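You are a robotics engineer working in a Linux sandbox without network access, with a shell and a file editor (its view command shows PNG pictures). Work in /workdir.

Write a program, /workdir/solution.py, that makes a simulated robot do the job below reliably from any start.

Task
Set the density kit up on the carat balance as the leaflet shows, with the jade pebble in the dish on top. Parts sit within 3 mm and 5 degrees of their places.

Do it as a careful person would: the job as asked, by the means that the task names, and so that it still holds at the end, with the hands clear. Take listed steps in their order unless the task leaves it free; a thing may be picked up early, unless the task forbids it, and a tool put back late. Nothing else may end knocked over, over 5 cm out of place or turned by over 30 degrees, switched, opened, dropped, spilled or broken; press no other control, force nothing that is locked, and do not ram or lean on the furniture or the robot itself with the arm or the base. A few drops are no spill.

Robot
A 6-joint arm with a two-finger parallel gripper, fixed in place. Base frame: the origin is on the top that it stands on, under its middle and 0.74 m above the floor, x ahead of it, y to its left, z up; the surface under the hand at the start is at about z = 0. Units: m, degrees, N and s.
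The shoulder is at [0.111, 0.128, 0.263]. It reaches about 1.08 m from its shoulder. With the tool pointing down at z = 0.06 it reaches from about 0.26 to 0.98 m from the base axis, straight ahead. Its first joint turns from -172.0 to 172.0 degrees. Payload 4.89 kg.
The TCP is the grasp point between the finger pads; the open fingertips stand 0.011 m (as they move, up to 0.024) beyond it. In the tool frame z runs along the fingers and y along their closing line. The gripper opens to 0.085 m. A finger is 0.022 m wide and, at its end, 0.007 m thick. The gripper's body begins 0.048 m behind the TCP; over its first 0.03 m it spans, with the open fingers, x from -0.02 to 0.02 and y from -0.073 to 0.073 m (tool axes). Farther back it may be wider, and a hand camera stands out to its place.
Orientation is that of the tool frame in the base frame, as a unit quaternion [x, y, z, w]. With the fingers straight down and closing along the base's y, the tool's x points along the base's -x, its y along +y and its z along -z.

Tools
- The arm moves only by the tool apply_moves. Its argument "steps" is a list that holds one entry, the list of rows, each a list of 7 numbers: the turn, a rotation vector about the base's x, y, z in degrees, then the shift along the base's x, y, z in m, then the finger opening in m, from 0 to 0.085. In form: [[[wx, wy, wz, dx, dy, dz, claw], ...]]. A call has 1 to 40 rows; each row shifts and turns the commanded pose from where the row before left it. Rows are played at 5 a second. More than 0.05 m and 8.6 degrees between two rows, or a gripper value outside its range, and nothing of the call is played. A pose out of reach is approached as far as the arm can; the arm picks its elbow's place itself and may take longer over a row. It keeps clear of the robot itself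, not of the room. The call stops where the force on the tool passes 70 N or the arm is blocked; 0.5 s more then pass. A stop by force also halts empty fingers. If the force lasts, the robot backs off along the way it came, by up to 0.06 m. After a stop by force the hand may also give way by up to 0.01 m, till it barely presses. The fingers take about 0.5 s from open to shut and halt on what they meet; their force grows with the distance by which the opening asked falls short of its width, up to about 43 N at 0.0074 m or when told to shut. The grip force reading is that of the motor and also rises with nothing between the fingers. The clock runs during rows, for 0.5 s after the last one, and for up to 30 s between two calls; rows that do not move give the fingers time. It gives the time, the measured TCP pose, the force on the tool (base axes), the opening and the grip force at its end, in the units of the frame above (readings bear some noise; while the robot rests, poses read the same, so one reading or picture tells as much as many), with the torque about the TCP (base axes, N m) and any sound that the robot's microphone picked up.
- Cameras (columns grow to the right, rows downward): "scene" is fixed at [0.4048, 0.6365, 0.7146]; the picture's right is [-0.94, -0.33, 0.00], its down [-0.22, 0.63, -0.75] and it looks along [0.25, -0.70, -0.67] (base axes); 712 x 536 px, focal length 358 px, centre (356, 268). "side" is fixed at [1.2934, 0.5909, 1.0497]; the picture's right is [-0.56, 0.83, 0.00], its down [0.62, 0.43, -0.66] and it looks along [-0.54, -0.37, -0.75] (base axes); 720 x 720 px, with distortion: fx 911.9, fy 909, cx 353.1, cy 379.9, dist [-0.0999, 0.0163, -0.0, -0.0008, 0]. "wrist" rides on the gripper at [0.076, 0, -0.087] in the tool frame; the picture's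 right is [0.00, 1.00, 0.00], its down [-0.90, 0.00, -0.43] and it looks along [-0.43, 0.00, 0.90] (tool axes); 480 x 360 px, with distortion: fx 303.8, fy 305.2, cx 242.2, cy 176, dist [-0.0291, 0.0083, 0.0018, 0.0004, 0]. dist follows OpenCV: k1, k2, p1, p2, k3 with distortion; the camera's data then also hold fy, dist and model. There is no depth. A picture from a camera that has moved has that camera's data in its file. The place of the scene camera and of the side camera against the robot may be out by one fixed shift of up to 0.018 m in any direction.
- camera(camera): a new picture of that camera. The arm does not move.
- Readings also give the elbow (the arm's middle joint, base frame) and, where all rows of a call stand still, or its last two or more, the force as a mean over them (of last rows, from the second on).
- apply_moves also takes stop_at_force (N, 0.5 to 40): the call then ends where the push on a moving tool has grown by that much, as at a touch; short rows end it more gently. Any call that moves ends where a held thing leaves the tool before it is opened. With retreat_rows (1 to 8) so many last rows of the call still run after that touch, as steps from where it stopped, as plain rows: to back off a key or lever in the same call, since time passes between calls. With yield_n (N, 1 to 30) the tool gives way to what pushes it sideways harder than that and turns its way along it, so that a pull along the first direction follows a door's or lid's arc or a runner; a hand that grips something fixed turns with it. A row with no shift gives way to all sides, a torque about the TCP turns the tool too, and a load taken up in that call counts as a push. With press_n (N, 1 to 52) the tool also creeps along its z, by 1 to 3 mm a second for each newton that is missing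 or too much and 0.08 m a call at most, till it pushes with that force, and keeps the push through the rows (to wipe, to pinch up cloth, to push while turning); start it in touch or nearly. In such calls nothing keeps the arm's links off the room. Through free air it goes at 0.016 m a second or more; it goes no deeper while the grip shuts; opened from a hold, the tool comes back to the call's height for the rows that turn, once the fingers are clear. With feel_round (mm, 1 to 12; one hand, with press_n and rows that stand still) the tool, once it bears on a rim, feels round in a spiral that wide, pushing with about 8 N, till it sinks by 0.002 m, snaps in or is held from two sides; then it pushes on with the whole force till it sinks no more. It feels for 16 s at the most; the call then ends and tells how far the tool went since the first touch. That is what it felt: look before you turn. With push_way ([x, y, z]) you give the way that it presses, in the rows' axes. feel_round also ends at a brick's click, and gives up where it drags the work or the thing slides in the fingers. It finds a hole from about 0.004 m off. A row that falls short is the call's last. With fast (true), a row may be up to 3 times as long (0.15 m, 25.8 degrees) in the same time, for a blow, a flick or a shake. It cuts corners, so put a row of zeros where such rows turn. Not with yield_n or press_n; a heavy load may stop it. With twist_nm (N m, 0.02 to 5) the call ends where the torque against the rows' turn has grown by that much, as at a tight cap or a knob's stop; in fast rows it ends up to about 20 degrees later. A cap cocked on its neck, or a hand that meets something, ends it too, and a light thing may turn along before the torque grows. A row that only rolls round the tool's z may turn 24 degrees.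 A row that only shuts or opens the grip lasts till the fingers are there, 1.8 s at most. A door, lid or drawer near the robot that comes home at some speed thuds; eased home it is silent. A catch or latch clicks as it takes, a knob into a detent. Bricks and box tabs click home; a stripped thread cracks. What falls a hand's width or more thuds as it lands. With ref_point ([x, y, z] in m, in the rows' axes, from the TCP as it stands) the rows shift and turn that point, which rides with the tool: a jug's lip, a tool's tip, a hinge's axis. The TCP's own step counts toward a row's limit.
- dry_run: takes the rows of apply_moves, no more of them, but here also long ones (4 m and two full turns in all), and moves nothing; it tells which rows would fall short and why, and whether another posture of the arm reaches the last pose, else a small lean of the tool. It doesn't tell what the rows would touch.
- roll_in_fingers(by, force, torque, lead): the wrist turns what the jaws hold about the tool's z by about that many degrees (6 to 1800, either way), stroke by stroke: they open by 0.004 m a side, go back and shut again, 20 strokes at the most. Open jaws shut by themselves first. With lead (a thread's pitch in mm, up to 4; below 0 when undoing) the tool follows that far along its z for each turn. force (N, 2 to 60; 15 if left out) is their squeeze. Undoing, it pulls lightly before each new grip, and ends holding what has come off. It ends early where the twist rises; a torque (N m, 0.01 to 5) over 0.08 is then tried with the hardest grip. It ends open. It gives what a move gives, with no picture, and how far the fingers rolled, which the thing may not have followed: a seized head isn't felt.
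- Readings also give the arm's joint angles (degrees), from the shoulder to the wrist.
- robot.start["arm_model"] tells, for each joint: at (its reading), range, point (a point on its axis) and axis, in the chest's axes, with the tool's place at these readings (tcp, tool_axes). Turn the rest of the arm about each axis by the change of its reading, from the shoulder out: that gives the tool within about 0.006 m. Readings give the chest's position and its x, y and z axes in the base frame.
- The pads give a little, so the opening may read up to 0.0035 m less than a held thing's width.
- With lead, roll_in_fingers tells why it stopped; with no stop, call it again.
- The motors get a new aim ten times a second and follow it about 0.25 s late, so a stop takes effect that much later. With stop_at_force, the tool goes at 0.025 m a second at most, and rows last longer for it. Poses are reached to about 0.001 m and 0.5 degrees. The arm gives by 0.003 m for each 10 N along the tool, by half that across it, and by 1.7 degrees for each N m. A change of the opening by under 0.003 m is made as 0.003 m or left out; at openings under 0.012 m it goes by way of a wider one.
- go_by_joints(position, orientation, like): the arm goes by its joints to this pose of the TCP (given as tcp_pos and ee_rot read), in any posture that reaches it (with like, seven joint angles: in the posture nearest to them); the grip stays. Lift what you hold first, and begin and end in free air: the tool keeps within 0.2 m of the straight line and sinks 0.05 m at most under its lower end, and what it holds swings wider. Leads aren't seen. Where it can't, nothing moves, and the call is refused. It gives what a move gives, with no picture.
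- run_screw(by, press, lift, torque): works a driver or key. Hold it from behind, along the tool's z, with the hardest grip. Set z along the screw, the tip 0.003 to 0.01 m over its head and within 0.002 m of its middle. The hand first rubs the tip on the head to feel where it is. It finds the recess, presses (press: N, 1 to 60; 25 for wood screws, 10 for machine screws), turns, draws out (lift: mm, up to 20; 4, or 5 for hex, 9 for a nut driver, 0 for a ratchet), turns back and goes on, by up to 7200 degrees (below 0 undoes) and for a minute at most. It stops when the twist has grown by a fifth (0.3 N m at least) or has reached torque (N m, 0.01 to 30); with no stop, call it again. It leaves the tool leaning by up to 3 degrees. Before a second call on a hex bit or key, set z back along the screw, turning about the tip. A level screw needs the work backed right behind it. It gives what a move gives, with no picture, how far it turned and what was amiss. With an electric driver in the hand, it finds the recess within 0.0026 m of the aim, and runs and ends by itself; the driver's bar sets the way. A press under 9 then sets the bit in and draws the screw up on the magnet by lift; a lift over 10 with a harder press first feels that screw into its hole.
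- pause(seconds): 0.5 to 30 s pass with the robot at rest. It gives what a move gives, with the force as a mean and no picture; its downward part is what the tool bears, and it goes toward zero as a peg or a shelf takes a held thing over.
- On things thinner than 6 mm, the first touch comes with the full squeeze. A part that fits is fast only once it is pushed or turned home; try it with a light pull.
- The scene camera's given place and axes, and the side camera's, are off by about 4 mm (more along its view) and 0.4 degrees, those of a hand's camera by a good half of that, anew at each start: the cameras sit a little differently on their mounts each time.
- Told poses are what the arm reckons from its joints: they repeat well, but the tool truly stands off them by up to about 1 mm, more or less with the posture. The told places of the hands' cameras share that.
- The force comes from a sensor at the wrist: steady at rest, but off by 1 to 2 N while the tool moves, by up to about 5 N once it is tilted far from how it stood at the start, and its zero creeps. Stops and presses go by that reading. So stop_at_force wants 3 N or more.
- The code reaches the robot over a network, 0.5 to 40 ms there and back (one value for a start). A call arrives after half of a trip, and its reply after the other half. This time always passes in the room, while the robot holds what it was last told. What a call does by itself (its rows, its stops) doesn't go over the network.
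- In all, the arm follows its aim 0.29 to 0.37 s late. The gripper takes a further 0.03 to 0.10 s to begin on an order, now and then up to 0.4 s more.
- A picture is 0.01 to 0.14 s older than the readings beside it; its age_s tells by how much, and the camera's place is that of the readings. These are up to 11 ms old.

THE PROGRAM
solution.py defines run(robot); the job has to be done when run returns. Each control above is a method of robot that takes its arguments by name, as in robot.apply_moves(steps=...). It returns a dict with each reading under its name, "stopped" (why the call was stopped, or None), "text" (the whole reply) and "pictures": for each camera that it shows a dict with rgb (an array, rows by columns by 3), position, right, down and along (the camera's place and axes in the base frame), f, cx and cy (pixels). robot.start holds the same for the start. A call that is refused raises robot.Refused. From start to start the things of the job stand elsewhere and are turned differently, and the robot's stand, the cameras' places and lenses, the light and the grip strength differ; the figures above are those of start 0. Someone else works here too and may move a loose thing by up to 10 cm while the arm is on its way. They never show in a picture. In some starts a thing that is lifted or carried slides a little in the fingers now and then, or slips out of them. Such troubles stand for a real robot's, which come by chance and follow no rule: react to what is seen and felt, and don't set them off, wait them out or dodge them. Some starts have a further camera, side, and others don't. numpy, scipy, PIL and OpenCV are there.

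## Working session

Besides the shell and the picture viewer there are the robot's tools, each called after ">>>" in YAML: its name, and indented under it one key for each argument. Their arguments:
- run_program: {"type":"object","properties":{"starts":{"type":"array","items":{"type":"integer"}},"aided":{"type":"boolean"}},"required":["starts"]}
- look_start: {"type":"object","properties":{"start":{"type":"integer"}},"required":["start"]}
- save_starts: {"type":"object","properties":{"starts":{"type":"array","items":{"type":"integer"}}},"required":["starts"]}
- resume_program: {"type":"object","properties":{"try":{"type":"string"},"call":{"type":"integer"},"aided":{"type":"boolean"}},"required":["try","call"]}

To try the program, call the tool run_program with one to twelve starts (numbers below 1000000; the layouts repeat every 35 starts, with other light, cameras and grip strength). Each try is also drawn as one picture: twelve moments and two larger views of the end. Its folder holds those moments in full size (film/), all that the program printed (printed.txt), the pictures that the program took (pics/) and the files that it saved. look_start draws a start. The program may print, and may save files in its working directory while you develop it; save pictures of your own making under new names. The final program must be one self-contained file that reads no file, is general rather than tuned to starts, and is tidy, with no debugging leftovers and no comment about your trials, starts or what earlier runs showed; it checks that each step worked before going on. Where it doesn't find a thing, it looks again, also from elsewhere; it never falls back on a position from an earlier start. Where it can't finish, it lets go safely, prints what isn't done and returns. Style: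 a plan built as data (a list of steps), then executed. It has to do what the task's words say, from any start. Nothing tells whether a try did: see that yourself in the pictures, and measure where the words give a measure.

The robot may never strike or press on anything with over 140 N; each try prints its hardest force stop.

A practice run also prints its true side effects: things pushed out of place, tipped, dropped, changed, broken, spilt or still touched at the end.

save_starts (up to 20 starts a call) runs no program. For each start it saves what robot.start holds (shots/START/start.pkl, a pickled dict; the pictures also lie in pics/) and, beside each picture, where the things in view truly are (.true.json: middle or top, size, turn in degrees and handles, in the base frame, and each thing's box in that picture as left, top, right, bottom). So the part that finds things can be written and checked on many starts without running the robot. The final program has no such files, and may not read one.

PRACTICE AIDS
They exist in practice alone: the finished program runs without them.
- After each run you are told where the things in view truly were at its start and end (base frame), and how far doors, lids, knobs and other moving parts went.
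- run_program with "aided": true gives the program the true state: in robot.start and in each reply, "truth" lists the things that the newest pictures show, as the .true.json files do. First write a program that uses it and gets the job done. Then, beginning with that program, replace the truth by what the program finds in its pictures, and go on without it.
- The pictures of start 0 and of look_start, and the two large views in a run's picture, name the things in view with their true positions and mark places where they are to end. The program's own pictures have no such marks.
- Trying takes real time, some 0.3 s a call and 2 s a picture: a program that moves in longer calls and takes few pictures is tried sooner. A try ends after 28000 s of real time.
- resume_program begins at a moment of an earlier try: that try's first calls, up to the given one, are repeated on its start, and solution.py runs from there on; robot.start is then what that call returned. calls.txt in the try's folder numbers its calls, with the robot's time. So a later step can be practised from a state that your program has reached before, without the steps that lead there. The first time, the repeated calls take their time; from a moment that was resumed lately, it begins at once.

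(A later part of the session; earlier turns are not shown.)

```bash
cd /workdir && cat src/h_find.py; cat t_path.py; cat t_sim.py; cat final.py build.sh src/x_debug.py
```

```text
# ---------------------------------------------------------------- finding the things

SEATED = np.array([0.003, 0.003, 0.003, 6 * DEG, 6 * DEG, 3 * DEG])
STANDING = np.cos(25 * DEG)
ASKED, AIMED, IN_DISH = (0.003, 0.003, 5 * DEG), (0.0024, 0.0024, 2.5 * DEG), (0.012, 0.005, PI)


def misfit(name, T, seat):
    """How far the part at T is from this seat: sideways, in height, and in angle but for turns that leave it alike."""
    shape, error = SHAPES[name], inverse(seat) @ T
    shift = carry(error, shape.middle) - shape.middle
    turn = abs(wrap(yaw_of(error) * 2 * PI / shape.period)) * shape.period / (2 * PI) if shape.period else 0.0
    return np.hypot(*shift[:2]), abs(shift[2]), max(turn, tilt_of(error))


def walls_round(bench):
    """The walls behind and beside the table, for a balance at this pose."""
    return [box(span(2), (-1, -0.41), (0, 2), bench)] + [box((s * 0.9, s * 2), span(2), (0, 2), bench) for s in SIDES]


def end_for_end(T):
    """The cup's pose with its two ends swapped."""
    return T @ pose(2 * SHAPES[CUP].middle, (PI, 0, 0))


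def slack_at(T):
    return RESTING if tilt_of(T) < 1.5 * DEG and abs(T[2, 3]) < 0.002 else LOOSE


class Finder(Rig):
    """Keeps track of where the things are. bench is the pose that the table's things are laid out from."""

    def __init__(self, robot):
        super().__init__(robot)
        self.bench, self.lost, self.fallen = np.eye(4), set(), set()

    def solids(self, without=()):
        """While the tall leaflet isn't found, the strip of the table behind the balance is kept clear of."""
        strip = BALANCE in self.places and LEAFLET not in self.places
        return super().solids(without) + [box(span(2), (-0.41, -0.14), (0, 0.27), self.bench)] * strip

    def find_balance(self):
        """Spots the balance in the fixed cameras, if need be with the arm out of their way. Returns near views."""
        pictures = {name: picture for name, picture in self.robot.start['pictures'].items() if name != 'wrist'}
        self.ascend(self.raised(self.tool, 0.33 - self.tool[2, 3]))
        self.unseen = [box(span(2), span(2), (0, 0.27))]
        home, tried = self.tool.copy(), []
        for attempt in range(5):
            spots = spot_balance([View(picture) for picture in pictures.values()])
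            for score, T in [spot for spot in spots if all(apart(spot[1], old)[0] > 0.12 for old in tried)][:1]:
                if score > 0.33 or attempt >= 2:
                    tried.append(T)
                    self.room = walls_round(flat(*T[:2, 3], 0, yaw_of(T)))
                    views = self.look_round(carry(T, (0, 0.02, 0.05)), 0.42, 3)
                    if self.shows_balance(views, T):
                        return views
            self.travel(self.arm.drawn_in(home, 0.4 - 0.05 * (attempt % 2), 0.1 + 0.1 * (attempt % 2)))
            pictures = {name: self.robot.camera(camera=name)['pictures'][name] for name in pictures}
        raise Unable("the balance isn't to be seen")

    def shows_balance(self, views, T):
        """Searches the views for the balance round pose T; if it is there, sets the hand camera's mount right on it."""
        shape = SHAPES[BALANCE]
        sweep = Sweep(views, flat(*T[:2, 3], 0, yaw_of(T)), span(0.28), span(0.28), 0.005)
        guesses = [guess for sector in np.arange(-45, 315, 1.5).reshape(4, -1)
                   for guess in sweep.best(shape, 2, yaws=sector * DEG)]
        found = best_of(fit(shape, guess, views) for guess in guesses)
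        if found.merit < 0.35:
            return False
        found = fit(shape, found.pose, views, reaches=(6, 6, 4, 3, 2, 1.5, 1.5), mount=self.mount)
        if found.merit < 0.5:
            self.mount[:] = self.told_mount
            return False
        self.bench = self.places[BALANCE] = found.pose
        self.room = walls_round(self.bench)
        return True

    def look_over_table(self, taken, spots=(-0.3, 0.3), depth=0.03, count=3):
        spots = [carry(self.bench, (u, depth, 0.03)) for u in spots]
        spots.sort(key=lambda spot: np.linalg.norm(spot - self.tool[:3, 3]))
        return [view for spot in spots for view in self.look_round(spot, 0.42, count, taken=taken)]

    def table_sweep(self, views):
        return Sweep(views, self.bench, span(0.6), (-0.33, 0.28), 0.005)

    def sight(self, name, sweeps, thorough=False):
        """Fits of a thing in the sweeps, the best first."""
        vague = [name, *self.lost]
        fits = search(name, sweeps, self.blockers(vague), Solids(STAND + self.things(vague, 'shell')), thorough)
        self.note('seek', name, best_of(fits))
        return fits

    def survey(self):
        """Finds every thing on the table from above, and sets the hand camera's mount right on the balance."""
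        views = self.find_balance()
        self.unseen = [box(span(2), (-0.41, -0.05), (0, 0.27), self.bench),
                       box(span(2), (-0.05, 0.3), (0, 0.16), self.bench)]
        views += self.look_over_table([])
        found = fit(SHAPES[BALANCE], self.bench, views, reaches=(4, 3, 2, 1.5, 1.5), mount=self.mount)
        self.places[BALANCE] = found.pose
        missing = [LEAFLET, REST, BRIDGE, HANGER, FRAME, PEBBLE, DISH, CUP]
        for depth in (0.15, -0.1, None):
            sweep = self.table_sweep(views)
            for name in missing:
                if (found := best_of(self.sight(name, [sweep]))).merit >= FOUND:
                    self.places[name] = found.pose
            missing = [name for name in missing if name not in self.places]
            if not missing or depth is None:
                break
            views += self.look_over_table(views, (-0.35, 0, 0.35), depth, 2)
        self.unseen = []
        close = self.look_round(carry(self.bench, (0, 0, PAN_TOP)), 0.2, 4, [BALANCE])
        found = fit(SHAPES[BALANCE], self.places[BALANCE], close + views[:3], reaches=(6, 4, 3, 2, 1.5, 1.5, 1.5),
                    others=self.blockers([BALANCE]), mount=self.mount)
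        self.note('calibrate', BALANCE, found)
        self.places[BALANCE] = found.pose
        self.refresh(views)

    def refresh(self, views, without=()):
        """Fits the loose things in these views anew, and marks those as lost that are no longer where they were."""
        for name, T in list(self.places.items()):
            if name in (BALANCE, *without, *self.seated):
                continue
            found = measure(name, T, views, slack_at(T), self.blockers([name]))
            if found.merit > 0.55 and found.seen > 1:
                self.places[name] = found.pose
            elif found.seen > 0.6 and found.support * min(1.0, found.tinted + 0.4) < 0.38:
                self.note('gone', name, found)
                self.lost.add(name)

    def look_at(self, name, count=2):
        points = carry(self.places[name], SHAPES[name].marks[::5, :3])
        return self.look_round(points, 0.2 + 0.4 * np.ptp(points[:, 2]), count, [name])

    def examine(self, name):
        """Measures a thing from close by, and its neighbours with it. False if it isn't there.

        A cup that has fallen is tried both ways round.
        At the back of the table lie clear bags with stones in them, so more proof is asked for there.
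        """
        T, reaches = self.places[name], (10, 6, 4, 3, 2, 1.5, 1.5)
        views, others = self.look_at(name, 2 if slack_at(T) is RESTING else 4), self.blockers([name, *self.lost])
        found = measure(name, T, views, slack_at(T), others, reaches=reaches)
        if found.merit < SURE and slack_at(T) is LOOSE and name != PEBBLE:
            starts = around(T, span(0.006), span(0.006), (-0.005, 0.002, 0.009))
            found = best_of([found, grope(name, starts, views, LOOSE, others)])
        if name == CUP and (name in self.fallen or T[2, 2] < STANDING):
            turned = end_for_end(found.pose)
            self.note('other end', name, found)
            turned = measure(name, turned, views, slack_at(turned), others, reaches=reaches)
            found = best_of([found, *doubted([turned], 0.02)])
        self.note('locate', name, found)
        among_clutter = name != LEAFLET and carry(inverse(self.bench) @ found.pose, SHAPES[name].middle)[1] < CLUTTER
        if found.merit < (SURE if among_clutter else FOUND):
            return False
        self.places[name] = found.pose
        self.refresh(views, [name])
        return True

    def sweeps_for(self, name):
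        """Takes pictures round the thing's last place, then all over the table. Gives sweeps of table and balance."""
        def top(views):
            return Sweep(views, self.places[BALANCE] @ flat(z=PLATE_TOP), span(0.15), span(0.15), 0.004)

        if name in self.places:
            centre = carry(self.places[name], SHAPES[name].middle) * (1, 1, 0)
            views = self.look_round(centre + 0.03 * UP, 0.38, 4, [name])
            self.refresh(views, [name])
            origin = shifted(self.bench, centre - self.bench[:3, 3])
            yield Sweep(views, origin, span(0.26), span(0.26), 0.004), top(views)
        views = []
        for depth in (0.03, 0.15, -0.1):
            views += self.look_over_table(views, (-0.33, 0, 0.33), depth, 2)
            self.refresh(views, [name])
            yield self.table_sweep(views), top(views)

    def find_again(self, name):
        """Looks for a thing that isn't where it was, and checks what may be it from close by. True if it is found."""
        self.lost.discard(name)
        tried = []
        for count, sweeps in enumerate(self.sweeps_for(name), 1):
            for found in self.sight(name, sweeps, thorough=True):
                untried = all(misfit(name, found.pose, T)[0] > 0.008 for T in tried)
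                if found.merit > DOUBTFUL and untried and len(tried) < 2 * count:
                    tried.append(found.pose)
                    self.places[name] = found.pose
                    if found.merit >= FOUND if name == LEAFLET else self.examine(name):
                        return True
        self.places.pop(name, None)
        return False

    def locate(self, name):
        """Measures a loose part from close by, and finds the things again that have gone from their places."""
        if not (name in self.places and name not in self.lost and self.examine(name) or self.find_again(name)):
            raise Unable(f"the {name} isn't to be seen")
        for other in sorted(self.lost):
            self.find_again(other)

    def confirm(self, name):
        """Makes sure in a new picture that the part and its neighbours are still in their places. Returns its pose."""
        T, views = self.places[name], [self.look()]
        found = measure(name, T, views, slack_at(T) * (0.2, 0.2, 0.02, 0.1, 0.1, 0.2), self.blockers([name]))
        self.note('hover', name, found)
        if found.seen > 0.15 and (found.support < 0.42 or misfit(name, found.pose, T)[0] > 0.004):
            self.lost.add(name)
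        self.refresh(views, [name])
        if self.lost:
            raise Trouble(f"the {' and the '.join(sorted(self.lost))} can't be seen in the same place any more")
        return T if name == PEBBLE else found.pose

    def on_seat(self, step, T, limits=AIMED):
        """Whether the part at T is in its place over the pan's middle; for the pebble, whether it lies in the dish."""
        errors = misfit(step.part, T, self.places[BALANCE] @ flat(z=level_of(step)))
        return all(np.less(errors, IN_DISH if step.part == PEBBLE else limits))

    def is_seated(self, step, views, limits=AIMED, proof=FOUND):
        """Whether the views show the part on its seat; None if they show too little of it."""
        name = step.part
        found = measure(name, self.places[name], views, SEATED, self.blockers([name]),
                        reaches=(10, 6, 4, 3, 3, 2, 2, 1.5, 1.5))
        self.note('seated', name, found, (misfit(name, found.pose, self.places[BALANCE] @ flat(z=level_of(step))) / np.array([MM, MM, DEG])).round(1))
        if replace(found, tinted=1.0).merit < proof:
            return None if found.seen < 0.3 else False
        self.places[name] = found.pose
        return self.on_seat(step, found.pose, limits)
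from dev import *
def job_at(d,v,seated):
    class R:
        Refused=KeyError
        start={**d['start'],'pictures':{'wrist':dict(position=[0,0,0],right=[1,0,0],down=[0,1,0],along=[0,0,1])}}
        @staticmethod
        def dry_run(steps): return {}
    j=Job(R,PLAN)
    j.places=dict(v.places); j.bench=j.places[BALANCE]; j.room=walls_round(j.bench); j.held=v.held; j.in_hand=v.in_hand; j.tool=v.tool.copy(); j.width=v.width; j.seated=seated
    return j
def lagged(rows,tau=0.15,dt=0.02):
    """first-order lag on the commanded rows (0.2 s each)"""
    out=[rows[0]]; 
    for A,B in zip(rows,rows[1:]+[rows[-1]]*5) if False else zip(rows+[rows[-1]]*4,rows[1:]+[rows[-1]]*5):
        for s in np.arange(1,11)/10:
            out.append(between(out[-1],between(A,B,s),1-np.exp(-dt/tau)))
    return out
def gaps(j,poses):
    S=Solids(j.things()); P=np.array(poses)
    return S.gaps(balls_at(P,moved_balls(SHAPES[j.held].balls,j.in_hand))),S.gaps(balls_at(P,hand_balls(j.width)))
if __name__=='__main__':
    V,d=load_log('041_start301')
    j=job_at(d,V[29],[FRAME]); B=V[31].tool.copy()
    path=[j.tool]+j.low_way(B); rows=timed(path,CARRY)
    for nm,p in (('path',path),('rows',rows),('lag.1',lagged([j.tool]+rows,.1)),('lag.2',lagged([j.tool]+rows,.2)),('lag.3',lagged([j.tool]+rows,.3))):
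        a,b=gaps(j,p); print(nm,len(p),'load',round(a.min()*1000,1),'at',(p[a.argmin()][:3,3]*1000).round(),'hand',round(b.min()*1000,1))
    a,b=gaps(j,rows)
    for T,x in zip(rows,a): print((T[:3,3]*1000).round(),round(yaw_of(T)/DEG),round(x*1000))
"""kinematic harness: t_sim.py SLIPPROB SEED layouts..."""
from dev import *
import types,io
from multiprocessing import Pool
W=pickle.load(open('worlds.pkl','rb')); PICS=pickle.load(open('shots/0/start.pkl','rb'))
class Robot:
    class Refused(Exception): pass
    def __init__(s,k,p,seed):
        s.start=pickle.load(open(f'shots/{k if k!=7 else 42}/start.pkl','rb')); s.truth={n:T.copy() for n,T in W[k]['places'].items()}; s.p=p; s.rng=np.random.default_rng(seed*100+k)
        s.T=told_pose(s.start); s.w=OPEN; s.held=None; s.log=[]; s.worst=(1,''); s.high=[]; s.rows=0
    def dry_run(s,steps): return {}
    def apply_moves(s,steps,**o):
        j=s.job; stopped=None; chain=[]
        for r in steps[0]:
            s.T=advanced(s.T,r[3:6],np.array(r[:3])*DEG); chain.append(s.T); s.rows+=1
            if s.held and r[6]>s.w+.002: s.truth[s.held]=s.let(s.held,s.T@s.rel); s.held=None
            if not s.held:
                s.w=r[6]
                g=s.pending
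                if g and r[6]<g[1].width and apart(s.T,s.truth[g[0]]@g[1].pose)[0]<.002:
                    s.held=g[0]; s.rel=inverse(s.T)@s.truth.pop(g[0]); s.w=g[1].width; s.pending=None
            elif np.linalg.norm(r[3:6])>.004:
                P=s.T@s.rel; s.high.append(heights(SHAPES[s.held].balls,P)[0])
                if s.rng.random()<s.p/30: s.drop(P); s.w=r[6]; stopped='left'; break
        if np.abs(np.array(steps[0])[:,:6]).max()>0 and not stopped:
            near=[n for n in s.truth if n not in ((s.pending[0],) if s.pending else ())]
            S=Solids([box(span(2),(-1,-.435),(0,2),s.truth[BALANCE]),box((.92,2),span(2),(0,2),s.truth[BALANCE]),box((-2,-.92),span(2),(0,2),s.truth[BALANCE])]+[x for n in near for x in placed(SHAPES[n].solids,s.truth[n])]); g=j.arm.clearance(chain,hand_balls(s.w),S,True).min()
            if s.held and np.abs(np.array(steps[0])[:,3:5]).sum()>.03:
                g=min(g,Solids([TABLE]+[x for n in near for x in placed(SHAPES[n].solids,s.truth[n])]).gaps(balls_at(np.array(chain)@s.rel,SHAPES[s.held].balls)).min())
            if g<s.worst[0] and s.doing not in('release','feel','centre'): s.worst=(g,s.doing)
        return dict(tcp_pos=s.T[:3,3].copy(),ee_rot=Rotation.from_matrix(s.T[:3,:3]).as_quat(),gripper_width=s.w,stopped=stopped)
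    def let(s,n,T):
        if n==PEBBLE and T[2,3]>.1: return flat(*(T[:2,3]+s.rng.normal(0,.003,2)),T[2,3]-.0066)
        if T[2,3]>.055 and tilt_of(T)<.01: return shifted(T,-UP*.0006)
        if any(abs(tilt_of(T)-tilt_of(t))<.01 for t in SHAPES[n].tips): return flat(*T[:2,3])
        return shifted(T,-UP*carry(T,SHAPES[n].edges[:,:3])[:,2].min())
    def drop(s,P):
        n=s.held; sh=SHAPES[n]; s.held=None; B=s.truth[BALANCE]
        S=Solids([(PLATE[0],PLATE[1]+.1*UP,False)]+[x for m,T in s.truth.items() for x in placed(SHAPES[m].solids,T)])
        for k in range(999):
            T=flat(*(carry(P,sh.middle)[:2]+s.rng.normal(0,.03+.001*k,2)),0,s.rng.uniform(0,7))@sh.lies[s.rng.integers(len(sh.lies))]
            if S.gaps(moved_balls(sh.balls,T)[None])[0]>0.002 and sh.gap(moved_balls(hand_balls(s.w),inverse(T)@s.T))>.001 and -.2<carry(inverse(B)@T,sh.middle)[1]<.24: break
        s.truth[n]=T; s.log.append(f'drop {n} t{tilt_of(T)/DEG:.0f} {carry(inverse(B)@T,sh.middle)[:2].round(2)}')
class Sim(Job):
    def look(s): return types.SimpleNamespace(eye=(s.tool@s.mount)[:3,3],tool=s.tool.copy())
    def survey(s):
        import dev; B=s.robot.truth[BALANCE]; dev.spot_balance=lambda v:[(1,B)]; dev.fit=lambda sh,T,*a,**k: Fit(T,1,3); dev.View=lambda p: None
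        Job.survey(s)
    def shows_balance(s,views,T):
        if len(views)<3: s.robot.log.append(f'FEW balance views {len(views)}')
        s.bench=s.places[BALANCE]=T; s.room=walls_round(T); return True
    def table_sweep(s,views):
        if len(views)<9: s.robot.log.append(f'FEW table views {len(views)}')
    def sight(s,n,*a,**k): return [Fit(s.robot.truth[n],1,3)]
    def refresh(s,*a): pass
    def examine(s,n):
        s.robot.doing='examine'; k=2 if slack_at(s.places[n]) is RESTING else 4
        if len(s.look_at(n,k))<k: s.robot.log.append(f'FEW views {n}')
        s.places[n]=s.robot.truth[n]; return True
    def find_again(s,n):
        s.robot.doing='find'; s.lost.discard(n); s.places[n]=s.robot.truth[n]
        if len(s.look_round(s.places[n][:3,3]*(1,1,0)+.03*UP,.38,4,[n]))<4: s.robot.log.append(f'FEW far views {n}')
        return s.examine(n)
    def confirm(s,n): return s.places[n]
    def measure_in_hand(s,v): pass
    def aim_at(s,step,t): s.check_hand(); return t
    def is_seated(s,step,views,l=0,p=0):
        if len(views)<3: s.robot.log.append(f'FEW seat views {step.part}')
        s.places[step.part]=s.robot.truth[step.part]; return s.on_seat(step,s.places[step.part])
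    def take(s,step,g): s.robot.doing='take '+step.part; s.robot.pending=(step.part,g); Job.take(s,step,g)
    def carry_over(s,p): s.robot.doing='carry '+s.held; Job.carry_over(s,p); s.robot.doing='put '+s.held
    def low_way(s,B):
        t=time.process_time(); p=Job.low_way(s,B); s.robot.t=max(getattr(s.robot,'t',0),time.process_time()-t); return p
    def release(s,T): s.robot.doing='release'; Job.release(s,T); s.robot.doing='after'
    def feel_cup(s): s.robot.doing='feel'; Job.feel_cup(s); s.places[CUP]=s.robot.truth[CUP]; s.fallen-={CUP} if s.places[CUP][2,2]>0 else set()
    def centre_pebble(s): s.robot.doing='centre'; Job.centre_pebble(s); s.robot.truth[PEBBLE][:2,3]=s.places[BALANCE][:2,3]; s.robot.doing='after'
    def note(s,what,name,x=None,*m):
        if what=='way' and (x=='high' or VERBOSE): s.robot.log.append(f'{name} {x}')
        if what=='event' and m: s.robot.log.append(f'{m[0]}')
VERBOSE=os.environ.get('V')
def one(a):
    k,p,seed=a; r=Robot(k,p,seed); r.pending=None; r.doing='survey'; j=r.job=Sim(r,PLAN); t=time.time(); out=io.StringIO()
    with contextlib.redirect_stdout(out):
        try: j.survey(); os.environ.get('S') or j.carry_out(); res='ok'
        except (Trouble,Unable) as e: res=f'FAIL {e}'
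    tr=collections.Counter(l[:40] for l in out.getvalue().splitlines() if '(left)' not in l)
    h=np.array(r.high)
    return f'{k} {res} gap {r.worst[0]*1000:.0f} {r.worst[1]} rows {r.rows} carry {len(h)} >.1:{(h>.1).sum()} >.18:{(h>.18).sum()} {getattr(r,"t",0):.1f}s {dict(tr) or ""} '+'; '.join(r.log)
if __name__=='__main__':
    ks=[int(a) for a in sys.argv[3:]] or range(35)
    with Pool(2) as P:
        for o in P.imap(one,[(k,float(sys.argv[1]),int(sys.argv[2])) for k in ks]): print(o,flush=True)
"""builds the clean solution.py from src/"""
import glob,re,sys
s=''.join(open(f).read() for f in sorted(glob.glob('/workdir/src/[a-w]_*.py')))
s=s.replace("\n    def note(self, *what):\n        pass\n","")
s=''.join(l for l in s.splitlines(True) if not re.match(r'\s*(self|job)\.note\(',l))
assert 'note' not in s
open(sys.argv[1] if sys.argv[1:] else '/workdir/solution.py','w').write(s)
#!/bin/bash
cd /workdir/src && cat [a-w]_*.py "$@" > ../solution.py


import pickle, traceback, time
np.set_printoptions(suppress=True, linewidth=170)
LOG = []
_SIN, _COS = np.sin(25.5 * DEG), np.cos(25.5 * DEG)
MOUNT = np.array([[0, -_COS, -_SIN, 0.0757], [1, 0, 0, 0], [0, -_SIN, _COS, -0.087], [0, 0, 0, 1]])
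_look = Rig.look
def look(self):
    v = _look(self)
    LOG.append(('view', {k: x for k, x in vars(v).items() if k != 'light'}, self.mount.copy(), dict(self.places), self.held, self.in_hand.copy(), self.width))
    return v
Rig.look = look
def short(T): return f'{(T[:3,3]*1000).round(1)} y{yaw_of(T)/DEG:.1f} t{tilt_of(T)/DEG:.1f}'
def diff(A, B): return f'd{((A[:3,3]-B[:3,3])*1000).round(1)} r{(rotvec(A[:3,:3]@B[:3,:3].T)/DEG).round(1)}'
CALLS = [0]
def note(self, what, name, x, *more):
    if what == 'reply':
        self.reply = x; CALLS[0] += 1
        n = sum(e[0] == 'view' for e in LOG)
        open('moves.txt', 'a').write(f"{CALLS[0]+n} n{len(name)} d{(name[:,3:6].sum(0)*1000).round(1)} r{name[:,:3].sum(0).round(1)} c{name[-1,6]:.4f} -> {(self.tool[:3,3]*1000).round(1)} w{x['gripper_width']} F{x['force']} {str(x['stopped'])[:40]}\n")
        return
    if what == 'error': return print(traceback.format_exc()[-500:])
    n = sum(e[0] == 'view' for e in LOG)
    t = f'[{n-1}|{CALLS[0]+n}] {what} {name} '
    if isinstance(x, Fit):
        ref = self.anchor if what[:7] == 'in hand' else self.places.get(name)
        t += f's{x.support:.2f} n{x.seen:.1f} c{x.tinted:.1f} ' + (diff(x.pose, ref) if ref is not None and what not in ('seek','seated') else short(x.pose))
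    elif isinstance(x, Grip):
        T = self.places[name] @ x.pose
        t += f'at {(x.pose[:3,3]*1000).round()} w{x.width} o{x.opening:.3f} lean {np.arccos(-T[2,2])/DEG:.0f} cost {x.cost:.1f}'
    elif what in ('aligned', 'lowered'):
        t += diff(self.tool @ self.in_hand, x) + f" F{self.reply.get('mean force', self.reply['force'])} {str(self.reply['stopped'])[:18]}"
    elif x is None:
        t += f"w{self.width} claw{self.claw:.4f} f{self.reply['gripper_force']} F{self.reply['force']}"
    else: t += str(x)
    if what == 'calibrate':
        X = inverse(MOUNT) @ self.mount; t += f' mount {(X[:3,3]*1000).round(1)} {(rotvec(X)/DEG).round(2)}'
    t += ' '.join(['', *map(str, more)])
    LOG.append(('note', t, x.pose if isinstance(x, (Fit, Grip)) else x))
    open('notes.txt', 'a').write(t + '\n')
    if what in ('gone', 'event') and 'slid' not in t: print(t[:90])
Rig.note = note
_run = run
def run(robot):
    try: _run(robot)
    except Exception: print(traceback.format_exc()[-600:])
    pickle.dump(dict(log=LOG, start={k: v for k, v in robot.start.items() if k != 'pictures'}), open('log.pkl', 'wb'))
```

```bash
cd /workdir && cat src/a_geom.py src/b_shape.py src/b_things.py
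```

```text
"""Sets the density kit up on the carat balance, as its leaflet shows.

Every part is found by fitting the edges of a small 3D model to pictures of the
hand camera. Grips and paths are picked against the same models, and each part
is measured in the fingers before it is seated and on the balance afterwards.
"""
import collections
import contextlib
import copy
import functools
import heapq
import itertools
from dataclasses import dataclass, replace

import cv2
import numpy as np
from scipy import ndimage
from scipy.spatial.transform import Rotation

PI = np.pi
DEG = PI / 180
MM = 0.001
UP = np.array([0.0, 0.0, 1.0])
HEADINGS = np.arange(24) * 15 * DEG


class Trouble(Exception):
    """A step did not work out and may be tried again; the message says what was seen or felt."""


class Unable(Exception):
    """The job can't be finished."""


# ---------------------------------------------------------------- poses

def pose(position=(0, 0, 0), turn=(0, 0, 0)):
    """A 4x4 pose from a position and a rotation vector."""
    T = np.eye(4)
    T[:3, :3] = cv2.Rodrigues(np.array(turn, float))[0]
    T[:3, 3] = position
    return T


def flat(x=0.0, y=0.0, z=0.0, yaw=0.0):
    return pose((x, y, z), (0, 0, yaw))


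def inverse(T):
    out = np.eye(4)
    out[:3, :3] = T[:3, :3].T
    out[:3, 3] = -T[:3, :3].T @ T[:3, 3]
    return out


def carry(T, points):
    return np.asarray(points, float) @ T[:3, :3].T + T[:3, 3]


def shifted(T, shift):
    out = T.copy()
    out[:3, 3] += shift
    return out


def rotvec(R):
    return Rotation.from_matrix(R[:3, :3]).as_rotvec()


def yaw_of(T):
    return np.arctan2(T[1, 0], T[0, 0])


def tilt_of(T):
    return np.arccos(np.clip(T[2, 2], -1, 1))


def wrap(angle):
    return (angle + PI) % (2 * PI) - PI


def unit(v):
    return v / np.maximum(np.linalg.norm(v, axis=-1, keepdims=True), 1e-12)


def advanced(T, shift, turn):
    """The pose shifted, and turned about its own origin."""
    out = pose(turn=turn) @ T
    out[:3, 3] = T[:3, 3] + shift
    return out


def between(A, B, share):
    return advanced(A, share * (B - A)[:3, 3], share * rotvec(B[:3, :3] @ A[:3, :3].T))


TOOL_DOWN = np.diag([-1.0, 1.0, -1.0, 1.0])


def tool_pose(position, yaw, pitch=0.0, roll=0.0):
    """The tool pointing down, turned by yaw; a pitch below 0 swings the fingers away from the camera."""
    return flat(*position, yaw) @ pose(turn=(0, pitch, 0)) @ pose(turn=(roll, 0, 0)) @ TOOL_DOWN


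# ---------------------------------------------------------------- shapes

def box(x, y, z, frame=np.eye(4)):
    """A solid box from its three ranges: (pose, half sizes, is round)."""
    spans = np.array([x, y, z], float)
    return frame @ pose(spans.mean(1)), np.abs(spans[:, 1] - spans[:, 0]) / 2, False


def rod(x, y, z, radius):
    """A solid upright cylinder."""
    return pose((x, y, np.mean(z))), np.array([radius, radius, abs(z[1] - z[0]) / 2]), True


def wall(radii, z, count=24):
    """A round wall made of boxes."""
    return [box(radii, span(PI * radii[1] / count), z, flat(yaw=a)) for a in np.arange(count) * 2 * PI / count]


def span(half, middle=0.0):
    return middle - half, middle + half


class Solids:
    """Boxes and cylinders packed for distance and line-of-sight tests."""

    def __init__(self, solids):
        self.count = len(solids)
        self.axes = np.array([s[0][:3, :3] for s in solids]).reshape(-1, 3, 3)
        self.centre = np.array([s[0][:3, 3] for s in solids]).reshape(-1, 3)
        self.half = np.array([s[1] for s in solids]).reshape(-1, 3)
        self.round = np.array([s[2] for s in solids], bool)

    def _local(self, points):
        every = points @ self.axes.transpose(1, 0, 2).reshape(3, -1)
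        return every.reshape(len(points), -1, 3) - np.einsum('kij,ki->kj', self.axes, self.centre)

    def distance(self, points):
        if not self.count or not len(points):
            return np.full(len(points), 1.0)
        local = self._local(points)
        q = np.abs(local) - self.half
        q[:, self.round, 0] = np.hypot(local[:, self.round, 0], local[:, self.round, 1]) - self.half[self.round, 0]
        q[:, self.round, 1] = -1.0
        outside = np.maximum(q, 0)
        return (np.sqrt(np.einsum('nki,nki->nk', outside, outside)) + np.minimum(q.max(2), 0)).min(1)

    def gaps(self, balls):
        """For each of several sets of balls, the least gap to the solids."""
        return (self.distance(balls[..., :3].reshape(-1, 3)).reshape(balls.shape[:2]) - balls[..., 3]).min(1)

    def hide(self, eye, points, shrink=0.3 * MM):
        """Which points have a solid between them and the eye."""
        if not self.count or not len(points):
            return np.zeros(len(points), bool)
        start = self._local(eye[None])
        way = self._local(points) - start
        way[np.abs(way) < 1e-9] = 1e-9
        half = self.half - shrink
        one, two = (-half - start) / way, (half - start) / way
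        enter, leave = np.minimum(one, two).max(2), np.maximum(one, two).min(2)
        a = (way[..., :2] ** 2).sum(2)
        b = (way[..., :2] * start[..., :2]).sum(2)
        root = b * b - a * ((start[..., :2] ** 2).sum(2) - half[:, 0] ** 2)
        reach = np.sqrt(np.maximum(root, 0))
        enter = np.where(self.round, np.maximum(enter, (-b - reach) / a), enter)
        leave = np.where(self.round, np.minimum(leave, (-b + reach) / a), leave)
        return ((enter < leave) & (enter < 1) & (leave > 0)).any(1)


def placed(solids, T):
    return [(T @ S, half, is_round) for S, half, is_round in solids]


def balls_in(solids):
    """Balls (x, y, z, radius) that fill the solids."""
    balls = []
    for S, half, is_round in solids:
        radius = min(half.min(), 0.01)
        step = max(1.3 * radius, 0.008)
        ticks = [np.linspace(radius - h, h - radius, 1 + int(np.ceil(2 * (h - radius) / step))) for h in half]
        if is_round:
            rim = half[0] - radius
            turns = np.linspace(0, 2 * PI, max(1, int(np.ceil(2 * PI * rim / step))), endpoint=False)
            grid = [(rim * np.cos(a), rim * np.sin(a), z) for a in turns for z in ticks[2]]
        else:
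            grid = list(itertools.product(*ticks))
        balls.append(np.c_[carry(S, grid), np.full(len(grid), radius)])
    return np.vstack(balls)


def moved_balls(balls, T):
    return np.c_[carry(T, balls[:, :3]), balls[:, 3]]


def stroke(start, end, step=0.003):
    """Points and tangents along a straight edge."""
    start, end = np.array(start, float), np.array(end, float)
    count = max(1, round(np.linalg.norm(end - start) / step + 0.01))
    shares = (np.arange(count)[:, None] + 0.5) / count
    return np.c_[start + shares * (end - start), np.tile(unit(end - start), (count, 1))]


def loop(corners, step=0.003):
    return np.vstack([stroke(a, b, step) for a, b in zip(corners, corners[1:] + corners[:1])])


def oblong(x, y, z, step=0.003):
    return loop([(x[0], y[0], z), (x[1], y[0], z), (x[1], y[1], z), (x[0], y[1], z)], step)


def uprights(x, y, z, step=0.003):
    return np.vstack([stroke((a, b, z[0]), (a, b, z[1]), step) for a in x for b in y])


def ring(x, y, z, radius, count=48):
    a = (np.arange(count) + 0.5) * 2 * PI / count
    return np.c_[x + radius * np.cos(a), y + radius * np.sin(a), z + 0 * a, -np.sin(a), np.cos(a), 0 * a]


def tube(x, y, z, radius, count=4):
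    """Rows (x, y, z, radius) along an upright round wall, whose outline depends on the eye."""
    shares = (np.arange(count) + 0.5) / count
    radius = np.broadcast_to(radius, 2)
    return np.c_[np.tile((x, y), (count, 1)), np.interp(shares, (0, 1), z), np.interp(shares, (0, 1), radius)]


class Shape:
    """A thing in its own frame: solids to keep clear of, and the edges that a camera sees of it.

    marks are the edges to search for from afar, undersides the further ones when it is upside down.
    period is the turn after which it looks the same, 0 if round; colour is the hue that it shows at the points skin.
    topples are the turns that lay it down on the table, tips those from which it rocks upright by itself.
    shell stands in for the solids of a hollow thing where it matters that something can lie inside,
    and from_below, point for point, for the edges where the eye looks steeply at the underside.
    """

    def __init__(self, solids, edges, marks, tubes=(), opaque=None, period=PI, colour=None, skin=(),
                 undersides=(), topples=(), tips=(), shell=None, from_below=None):
        self.solids, self.shell, self.period = solids, shell or solids, period
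        self.marks, self.all_marks = np.vstack(marks), np.vstack([*marks, *undersides])
        self.blockers = solids if opaque is None else opaque
        self.opaque, self.body = Solids(self.blockers), Solids(solids)
        self.balls = balls_in(solids)
        self.edges, self.from_below = np.vstack(edges), np.vstack(from_below or edges)
        self.tubes = np.vstack([np.zeros((0, 4)), *tubes])
        self.colour, self.skin = colour, np.reshape(skin, (-1, 3))
        self.middle = (self.balls[:, :3].min(0) + self.balls[:, :3].max(0)) / 2
        self.lies = [np.eye(4)] + [self.laid(pose(turn=np.multiply(turn, DEG))) for turn in topples]
        self.tips = [self.laid(pose(turn=np.multiply(turn, DEG))) for turn in tips]

    def laid(self, T):
        """The pose, turned as T is, in which the thing touches the table with its middle over the origin."""
        return shifted(T, -np.r_[carry(T, self.middle)[:2], carry(T, self.edges[:, :3])[:, 2].min()])

    def gap(self, balls):
        """The least distance from these balls, given in the thing's frame."""
        return self.body.gaps(balls[None])[0]

    def outline(self, eye):
        """Edge points and their tangents, for an eye in the thing's frame."""
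        axis, radius = self.tubes[:, :3], self.tubes[:, 3:]
        toward = (eye - axis) * (1, 1, 0)
        ratio = np.minimum(radius / np.maximum(np.linalg.norm(toward, axis=1, keepdims=True), 1e-6), 1)
        toward = unit(toward)
        sides = [axis + radius * (ratio * toward + s * np.sqrt(1 - ratio ** 2) * np.cross(UP, toward)) for s in (1, -1)]
        edges = self.from_below if -eye[2] > np.hypot(*eye[:2]) else self.edges
        return np.vstack([edges[:, :3], *sides]), np.vstack([edges[:, 3:], np.tile(UP, (2 * len(axis), 1))])


PLATE_TOP, PAN_TOP, POST_TOP, DECK_TOP, BAR_UNDER, BAR_TOP, DISH_FLOOR = 0.062, 0.066, 0.13, 0.0305, 0.088, 0.098, 0.013
PEBBLE_RADII = np.array([0.0135, 0.011])
TABLE_MIDDLE, TABLE_HALF = np.array([0, -0.085]), np.array([0.7, 0.35])
CLUTTER = -0.23
SIDES = (1, -1)


def balance_shape():
    """Origin under the pan's middle; x runs along the pan's two pins and y toward the display."""
    def panel(x, shares, step):
        y, z = np.interp(shares, (0, 1), (0.0962, 0.1491)), np.interp(shares, (0, 1), (0.058, 0.0296))
        return loop([(-x, y[0], z[0]), (x, y[0], z[0]), (x, y[1], z[1]), (-x, y[1], z[1])], step)

    slope = pose((0, 0.09, PLATE_TOP), (-28.2 * DEG, 0, 0))
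    solids = [box(span(0.092), span(0.09), (0, PLATE_TOP)), box(span(0.092), (0.09, 0.155), (0, 0.027)),
              box(span(0.092), (0, 0.073), (-0.028, -0.0005), slope), rod(0, 0, (PLATE_TOP, PAN_TOP), 0.026)]
    solids += [rod(s * 0.016, 0, (PAN_TOP, 0.079), 0.004) for s in SIDES]
    edges = [ring(0, 0, PAN_TOP, 0.0258), oblong(span(0.0847), span(0.0818), PLATE_TOP, 0.008),
             panel(0.084, (0, 1), 0.008), panel(0.047, (0.12, 0.564), 0.008)]
    edges += [ring(s * 0.016, 0, 0.079, 0.0028, 12) for s in SIDES]
    corners = [(-0.091, 0.09, 0.058), (-0.091, -0.089, 0.058), (0.091, -0.089, 0.058), (0.091, 0.09, 0.058)]
    marks = [panel(0.084, (0, 1), 0.012), panel(0.047, (0.12, 0.564), 0.012), loop(corners, 0.02)[:27]]
    walls = []
    for y in (0.047, -0.047):
        edges += [oblong(span(a), span(b, y), z) for a, b in ((0.0339, 0.008), (0.0296, 0.0035))
                  for z in (PLATE_TOP, 0.068)]
        marks += [oblong(span(0.033), span(0.007, y), 0.065, 0.008)]
        walls += [box(span(0.0339), (y + s * 0.0035, y + s * 0.008), (PLATE_TOP, 0.068)) for s in SIDES]
        walls += [box((s * 0.0296, s * 0.0339), span(0.008, y), (PLATE_TOP, 0.068)) for s in SIDES]
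    tubes = [tube(s * 0.016, 0, (PAN_TOP, 0.078), 0.004) for s in SIDES]
    return Shape(solids, edges, marks, tubes, solids + walls, 2 * PI)


def frame_shape():
    """A bar along x with two holes, and at each end a post with a pin on top."""
    x, y = span(0.0578), span(0.013)
    solids = [box(x, y, (0, 0.01))]
    edges = [oblong(x, y, 0.01), oblong(x, y, 0)]
    marks = [oblong(x, y, 0.01, 0.006)]
    for s in SIDES:
        x, y = span(0.0039, s * 0.0538), span(0.0067)
        solids += [box(x, y, (0.01, POST_TOP)), rod(s * 0.0538, 0, (POST_TOP, 0.144), 0.003)]
        edges += [uprights(x, y, (0.01, POST_TOP), 0.005), oblong(x, y, POST_TOP, 0.002),
                  ring(s * 0.016, 0, 0.01, 0.0043, 16)]
        marks += [uprights((s * 0.0538,), span(0.004), (0.02, 0.14), 0.012)]
    tubes = [tube(s * 0.0538, 0, (POST_TOP, 0.142), 0.0029, 5) for s in SIDES]
    return Shape(solids, edges, marks, tubes, topples=[(93, 0, 0), (0, 90, 0)])


def bridge_shape():
    """A deck along y on two thin legs, with a ring on top."""
    x, y = span(0.0288), span(0.0497)
    solids = [box(x, y, (0.0223, DECK_TOP))] + [box(x, (s * 0.0443, s * 0.0497), (0, 0.024)) for s in SIDES]
    edges = [oblong(x, y, DECK_TOP)] + [ring(0, 0, z, r) for z, r in (
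        (0.0303, 0.0261), (0.034, 0.0261), (0.0351, 0.0272), (0.0351, 0.029), (DECK_TOP, 0.029))]
    for s in SIDES:
        leg = (s * 0.0443, s * 0.0497)
        edges += [uprights(x, leg, (0, 0.0223)), oblong(x, leg, 0),
                  stroke((s * x[1], -0.044, 0.0223), (s * x[1], 0.044, 0.0223))]
    marks = [oblong(x, y, DECK_TOP, 0.006), ring(0, 0, 0.033, 0.0275, 24)]
    feet = [oblong(x, (s * 0.0443, s * 0.0497), 0, 0.006) for s in SIDES]
    feet += [uprights(x, span(0.047), (0, 0.024), 0.006)]
    skin = [(a, b, 0.028) for a in (-0.018, 0.018) for b in (-0.038, 0, 0.038)]
    return Shape(solids + [rod(0, 0, (DECK_TOP, 0.036), 0.029)], edges, marks,
                 opaque=solids + wall((0.0264, 0.0286), (0.029, 0.034)), colour=(-0.085, 0.15), skin=skin,
                 undersides=feet, topples=[(180, 0, 0), (90, 0, 0), (0, 90, 0)], tips=[(0, 35, 0)])


def cup_shape():
    edges = [ring(0, 0, 0.0695, 0.0259, 64), ring(0, 0, 0.0003, 0.0248)]
    marks = [ring(0, 0, 0.0695, 0.0255, 40), ring(0, 0, 0, 0.0248, 40)]
    return Shape([rod(0, 0, (0, 0.07), 0.026)], edges, marks, [tube(0, 0, (0, 0.0695), (0.0248, 0.0254), 20)],
                 [rod(0, 0, (0, 0.02), 0.0248)], 0, undersides=[uprights(span(0.0254), (0,), (0, 0.07), 0.002)],
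                 topples=[(89.5, 0, 0)], shell=wall((0.0245, 0.0255), (0, 0.07), 12) + [rod(0, 0, (0, 0.003), 0.025)],
                 from_below=[edges[0], ring(0, 0, 0.0002, 0.0231)])


def hanger_shape():
    """A bar along x with a pin on top, and below it a basket on two wires."""
    x, y = span(0.0616), span(0.009)
    opaque = [box(x, y, (BAR_UNDER + 0.0003, BAR_TOP)), rod(0, 0, (BAR_TOP, 0.106), 0.003),
              rod(0, 0, (0.0003, 0.0083), 0.0153)]
    wires = [box(span(half), span(0.0015), z) for half, z in (
        (0.016, (0, 0.033)), (0.012, (0.033, 0.039)), (0.008, (0.039, 0.046)), (0.003, (0.046, BAR_UNDER)))]
    edges = [oblong(x, y, BAR_UNDER + 0.0003), oblong(x, y, BAR_TOP - 0.0002),
             uprights(x, y, (BAR_UNDER, BAR_TOP), 0.002),
             ring(0, 0, 0.0083, 0.016, 32), ring(0, 0, 0.0003, 0.0153, 32), ring(0, 0, 0.0083, 0.0139, 32)]
    tubes = [tube(0, 0, (BAR_TOP, 0.105), 0.003), tube(0, 0, (0.002, 0.0083), 0.016, 3)]
    for s in SIDES:
        edges += [ring(s * 0.0538, 0, BAR_TOP - 0.0002, 0.0035, 16)]
        edges += [stroke((s * 0.0021 + off, 0, 0.0504), (s * 0.0152 + off, 0, 0.0297), 0.005) for off in span(0.001)]
        tubes += [tube(s * 0.0021, 0, (0.052, BAR_UNDER), 0.0008, 5), tube(s * 0.0152, 0, (0.009, 0.028), 0.0008)]
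    marks = [oblong(x, y, z, 0.012) for z in (BAR_UNDER, BAR_TOP)] + [ring(0, 0, 0.004, 0.016, 16)]
    marks += [stroke((0, 0, 0.05), (0, 0, BAR_UNDER), 0.005), uprights(span(0.015), (0,), (0.01, 0.032), 0.005)]
    return Shape(opaque + wires, edges, marks, tubes, opaque, colour=(0.25, -0.075),
                 skin=[(a * s, 0, 0.093) for a in (0.015, 0.03, 0.043) for s in SIDES],
                 topples=[(94.5, 0, 0), (0, 62, 0)])


def dish_shape():
    """A shallow tray on a boss with a socket."""
    boss = rod(0, 0, (0, 0.0091), 0.013)
    solids = [rod(0, 0, (DISH_FLOOR, 0.0213), 0.023), rod(0, 0, (0.009, DISH_FLOOR), 0.017), boss]
    opaque = [boss, rod(0, 0, (0.0091, 0.0128), 0.0165), rod(0, 0, (0.0118, 0.0128), 0.0205)]
    opaque += wall((0.0205, 0.0226), (0.0132, 0.0213))
    edges = [ring(0, 0, z, r, count) for z, r, count in (
        (0.0212, 0.0229, 64), (0.0212, 0.0209, 32), (0.0131, 0.0229, 32), (0.0132, 0.0198, 16),
        (0, 0.013, 32), (0.0092, 0.013, 24), (0, 0.0044, 12))]
    tubes = [tube(0, 0, (0.0131, 0.0213), 0.0229), tube(0, 0, (0, 0.009), 0.013)]
    return Shape(solids, edges, [ring(0, 0, 0.02, 0.022, 40)], tubes, opaque, 0,
                 undersides=[ring(0, 0, 0, 0.013, 30), ring(0, 0, 0.013, 0.0229, 40)],
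                 topples=[(180, 0, 0), (53, 0, 0)], tips=[(75, 0, 0)])


def pebble_shape():
    outline = [ring(0, 0, 0.008, 0.011, 16)]
    return Shape([rod(0, 0, (0, 0.017), 0.012)], outline, outline, period=0, colour=(-0.12, -0.095),
                 skin=[(0, 0, 0.009)])


def rest_shape():
    x, y = span(0.0594), span(0.0345)
    solids = [box(x, y, (0, 0.012))] + [box(span(0.005, s * 0.04), span(0.016), (0.012, 0.111)) for s in SIDES]
    edges = [oblong(x, y, 0.012, 0.005)]
    edges += [uprights(span(0.0046, s * 0.04), span(0.0156), (0.012, 0.11), 0.012) for s in SIDES]
    skin = [(a, b, 0.008) for a in (-0.05, 0, 0.05) for b in span(0.025)]
    return Shape(solids, edges, edges, colour=(0.1, -0.1), skin=skin)


def leaflet_shape():
    """Origin in the middle of the card's foot; the card leans back toward -y."""
    lean = pose((0, 0, 0.003), (30.2 * DEG, 0, 0))
    corners = carry(lean, [(-0.2105, 0, 0), (0.2105, 0, 0), (0.2105, 0, 0.303), (-0.2105, 0, 0.303)])
    card = box(span(0.2105), (-0.004, -0.0005), (0, 0.303), lean)
    solids = [card, box(span(0.2105), (-0.03, -0.0005), (0.02, 0.303), lean),
              box(span(0.2105), (-0.195, -0.06), (0, 0.1))]
    return Shape(solids, [loop(list(corners), 0.01)], [loop(list(corners), 0.02)], opaque=[card], period=2 * PI)


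BALANCE, LEAFLET, REST = 'balance', 'leaflet', 'hanger rest'
FRAME, BRIDGE, CUP, HANGER, DISH, PEBBLE = 'frame', 'bridge', 'cup', 'hanger', 'dish', 'pebble'
SHAPES = {BALANCE: balance_shape(), LEAFLET: leaflet_shape(), REST: rest_shape(), FRAME: frame_shape(),
          BRIDGE: bridge_shape(), CUP: cup_shape(), HANGER: hanger_shape(), DISH: dish_shape(), PEBBLE: pebble_shape()}
```

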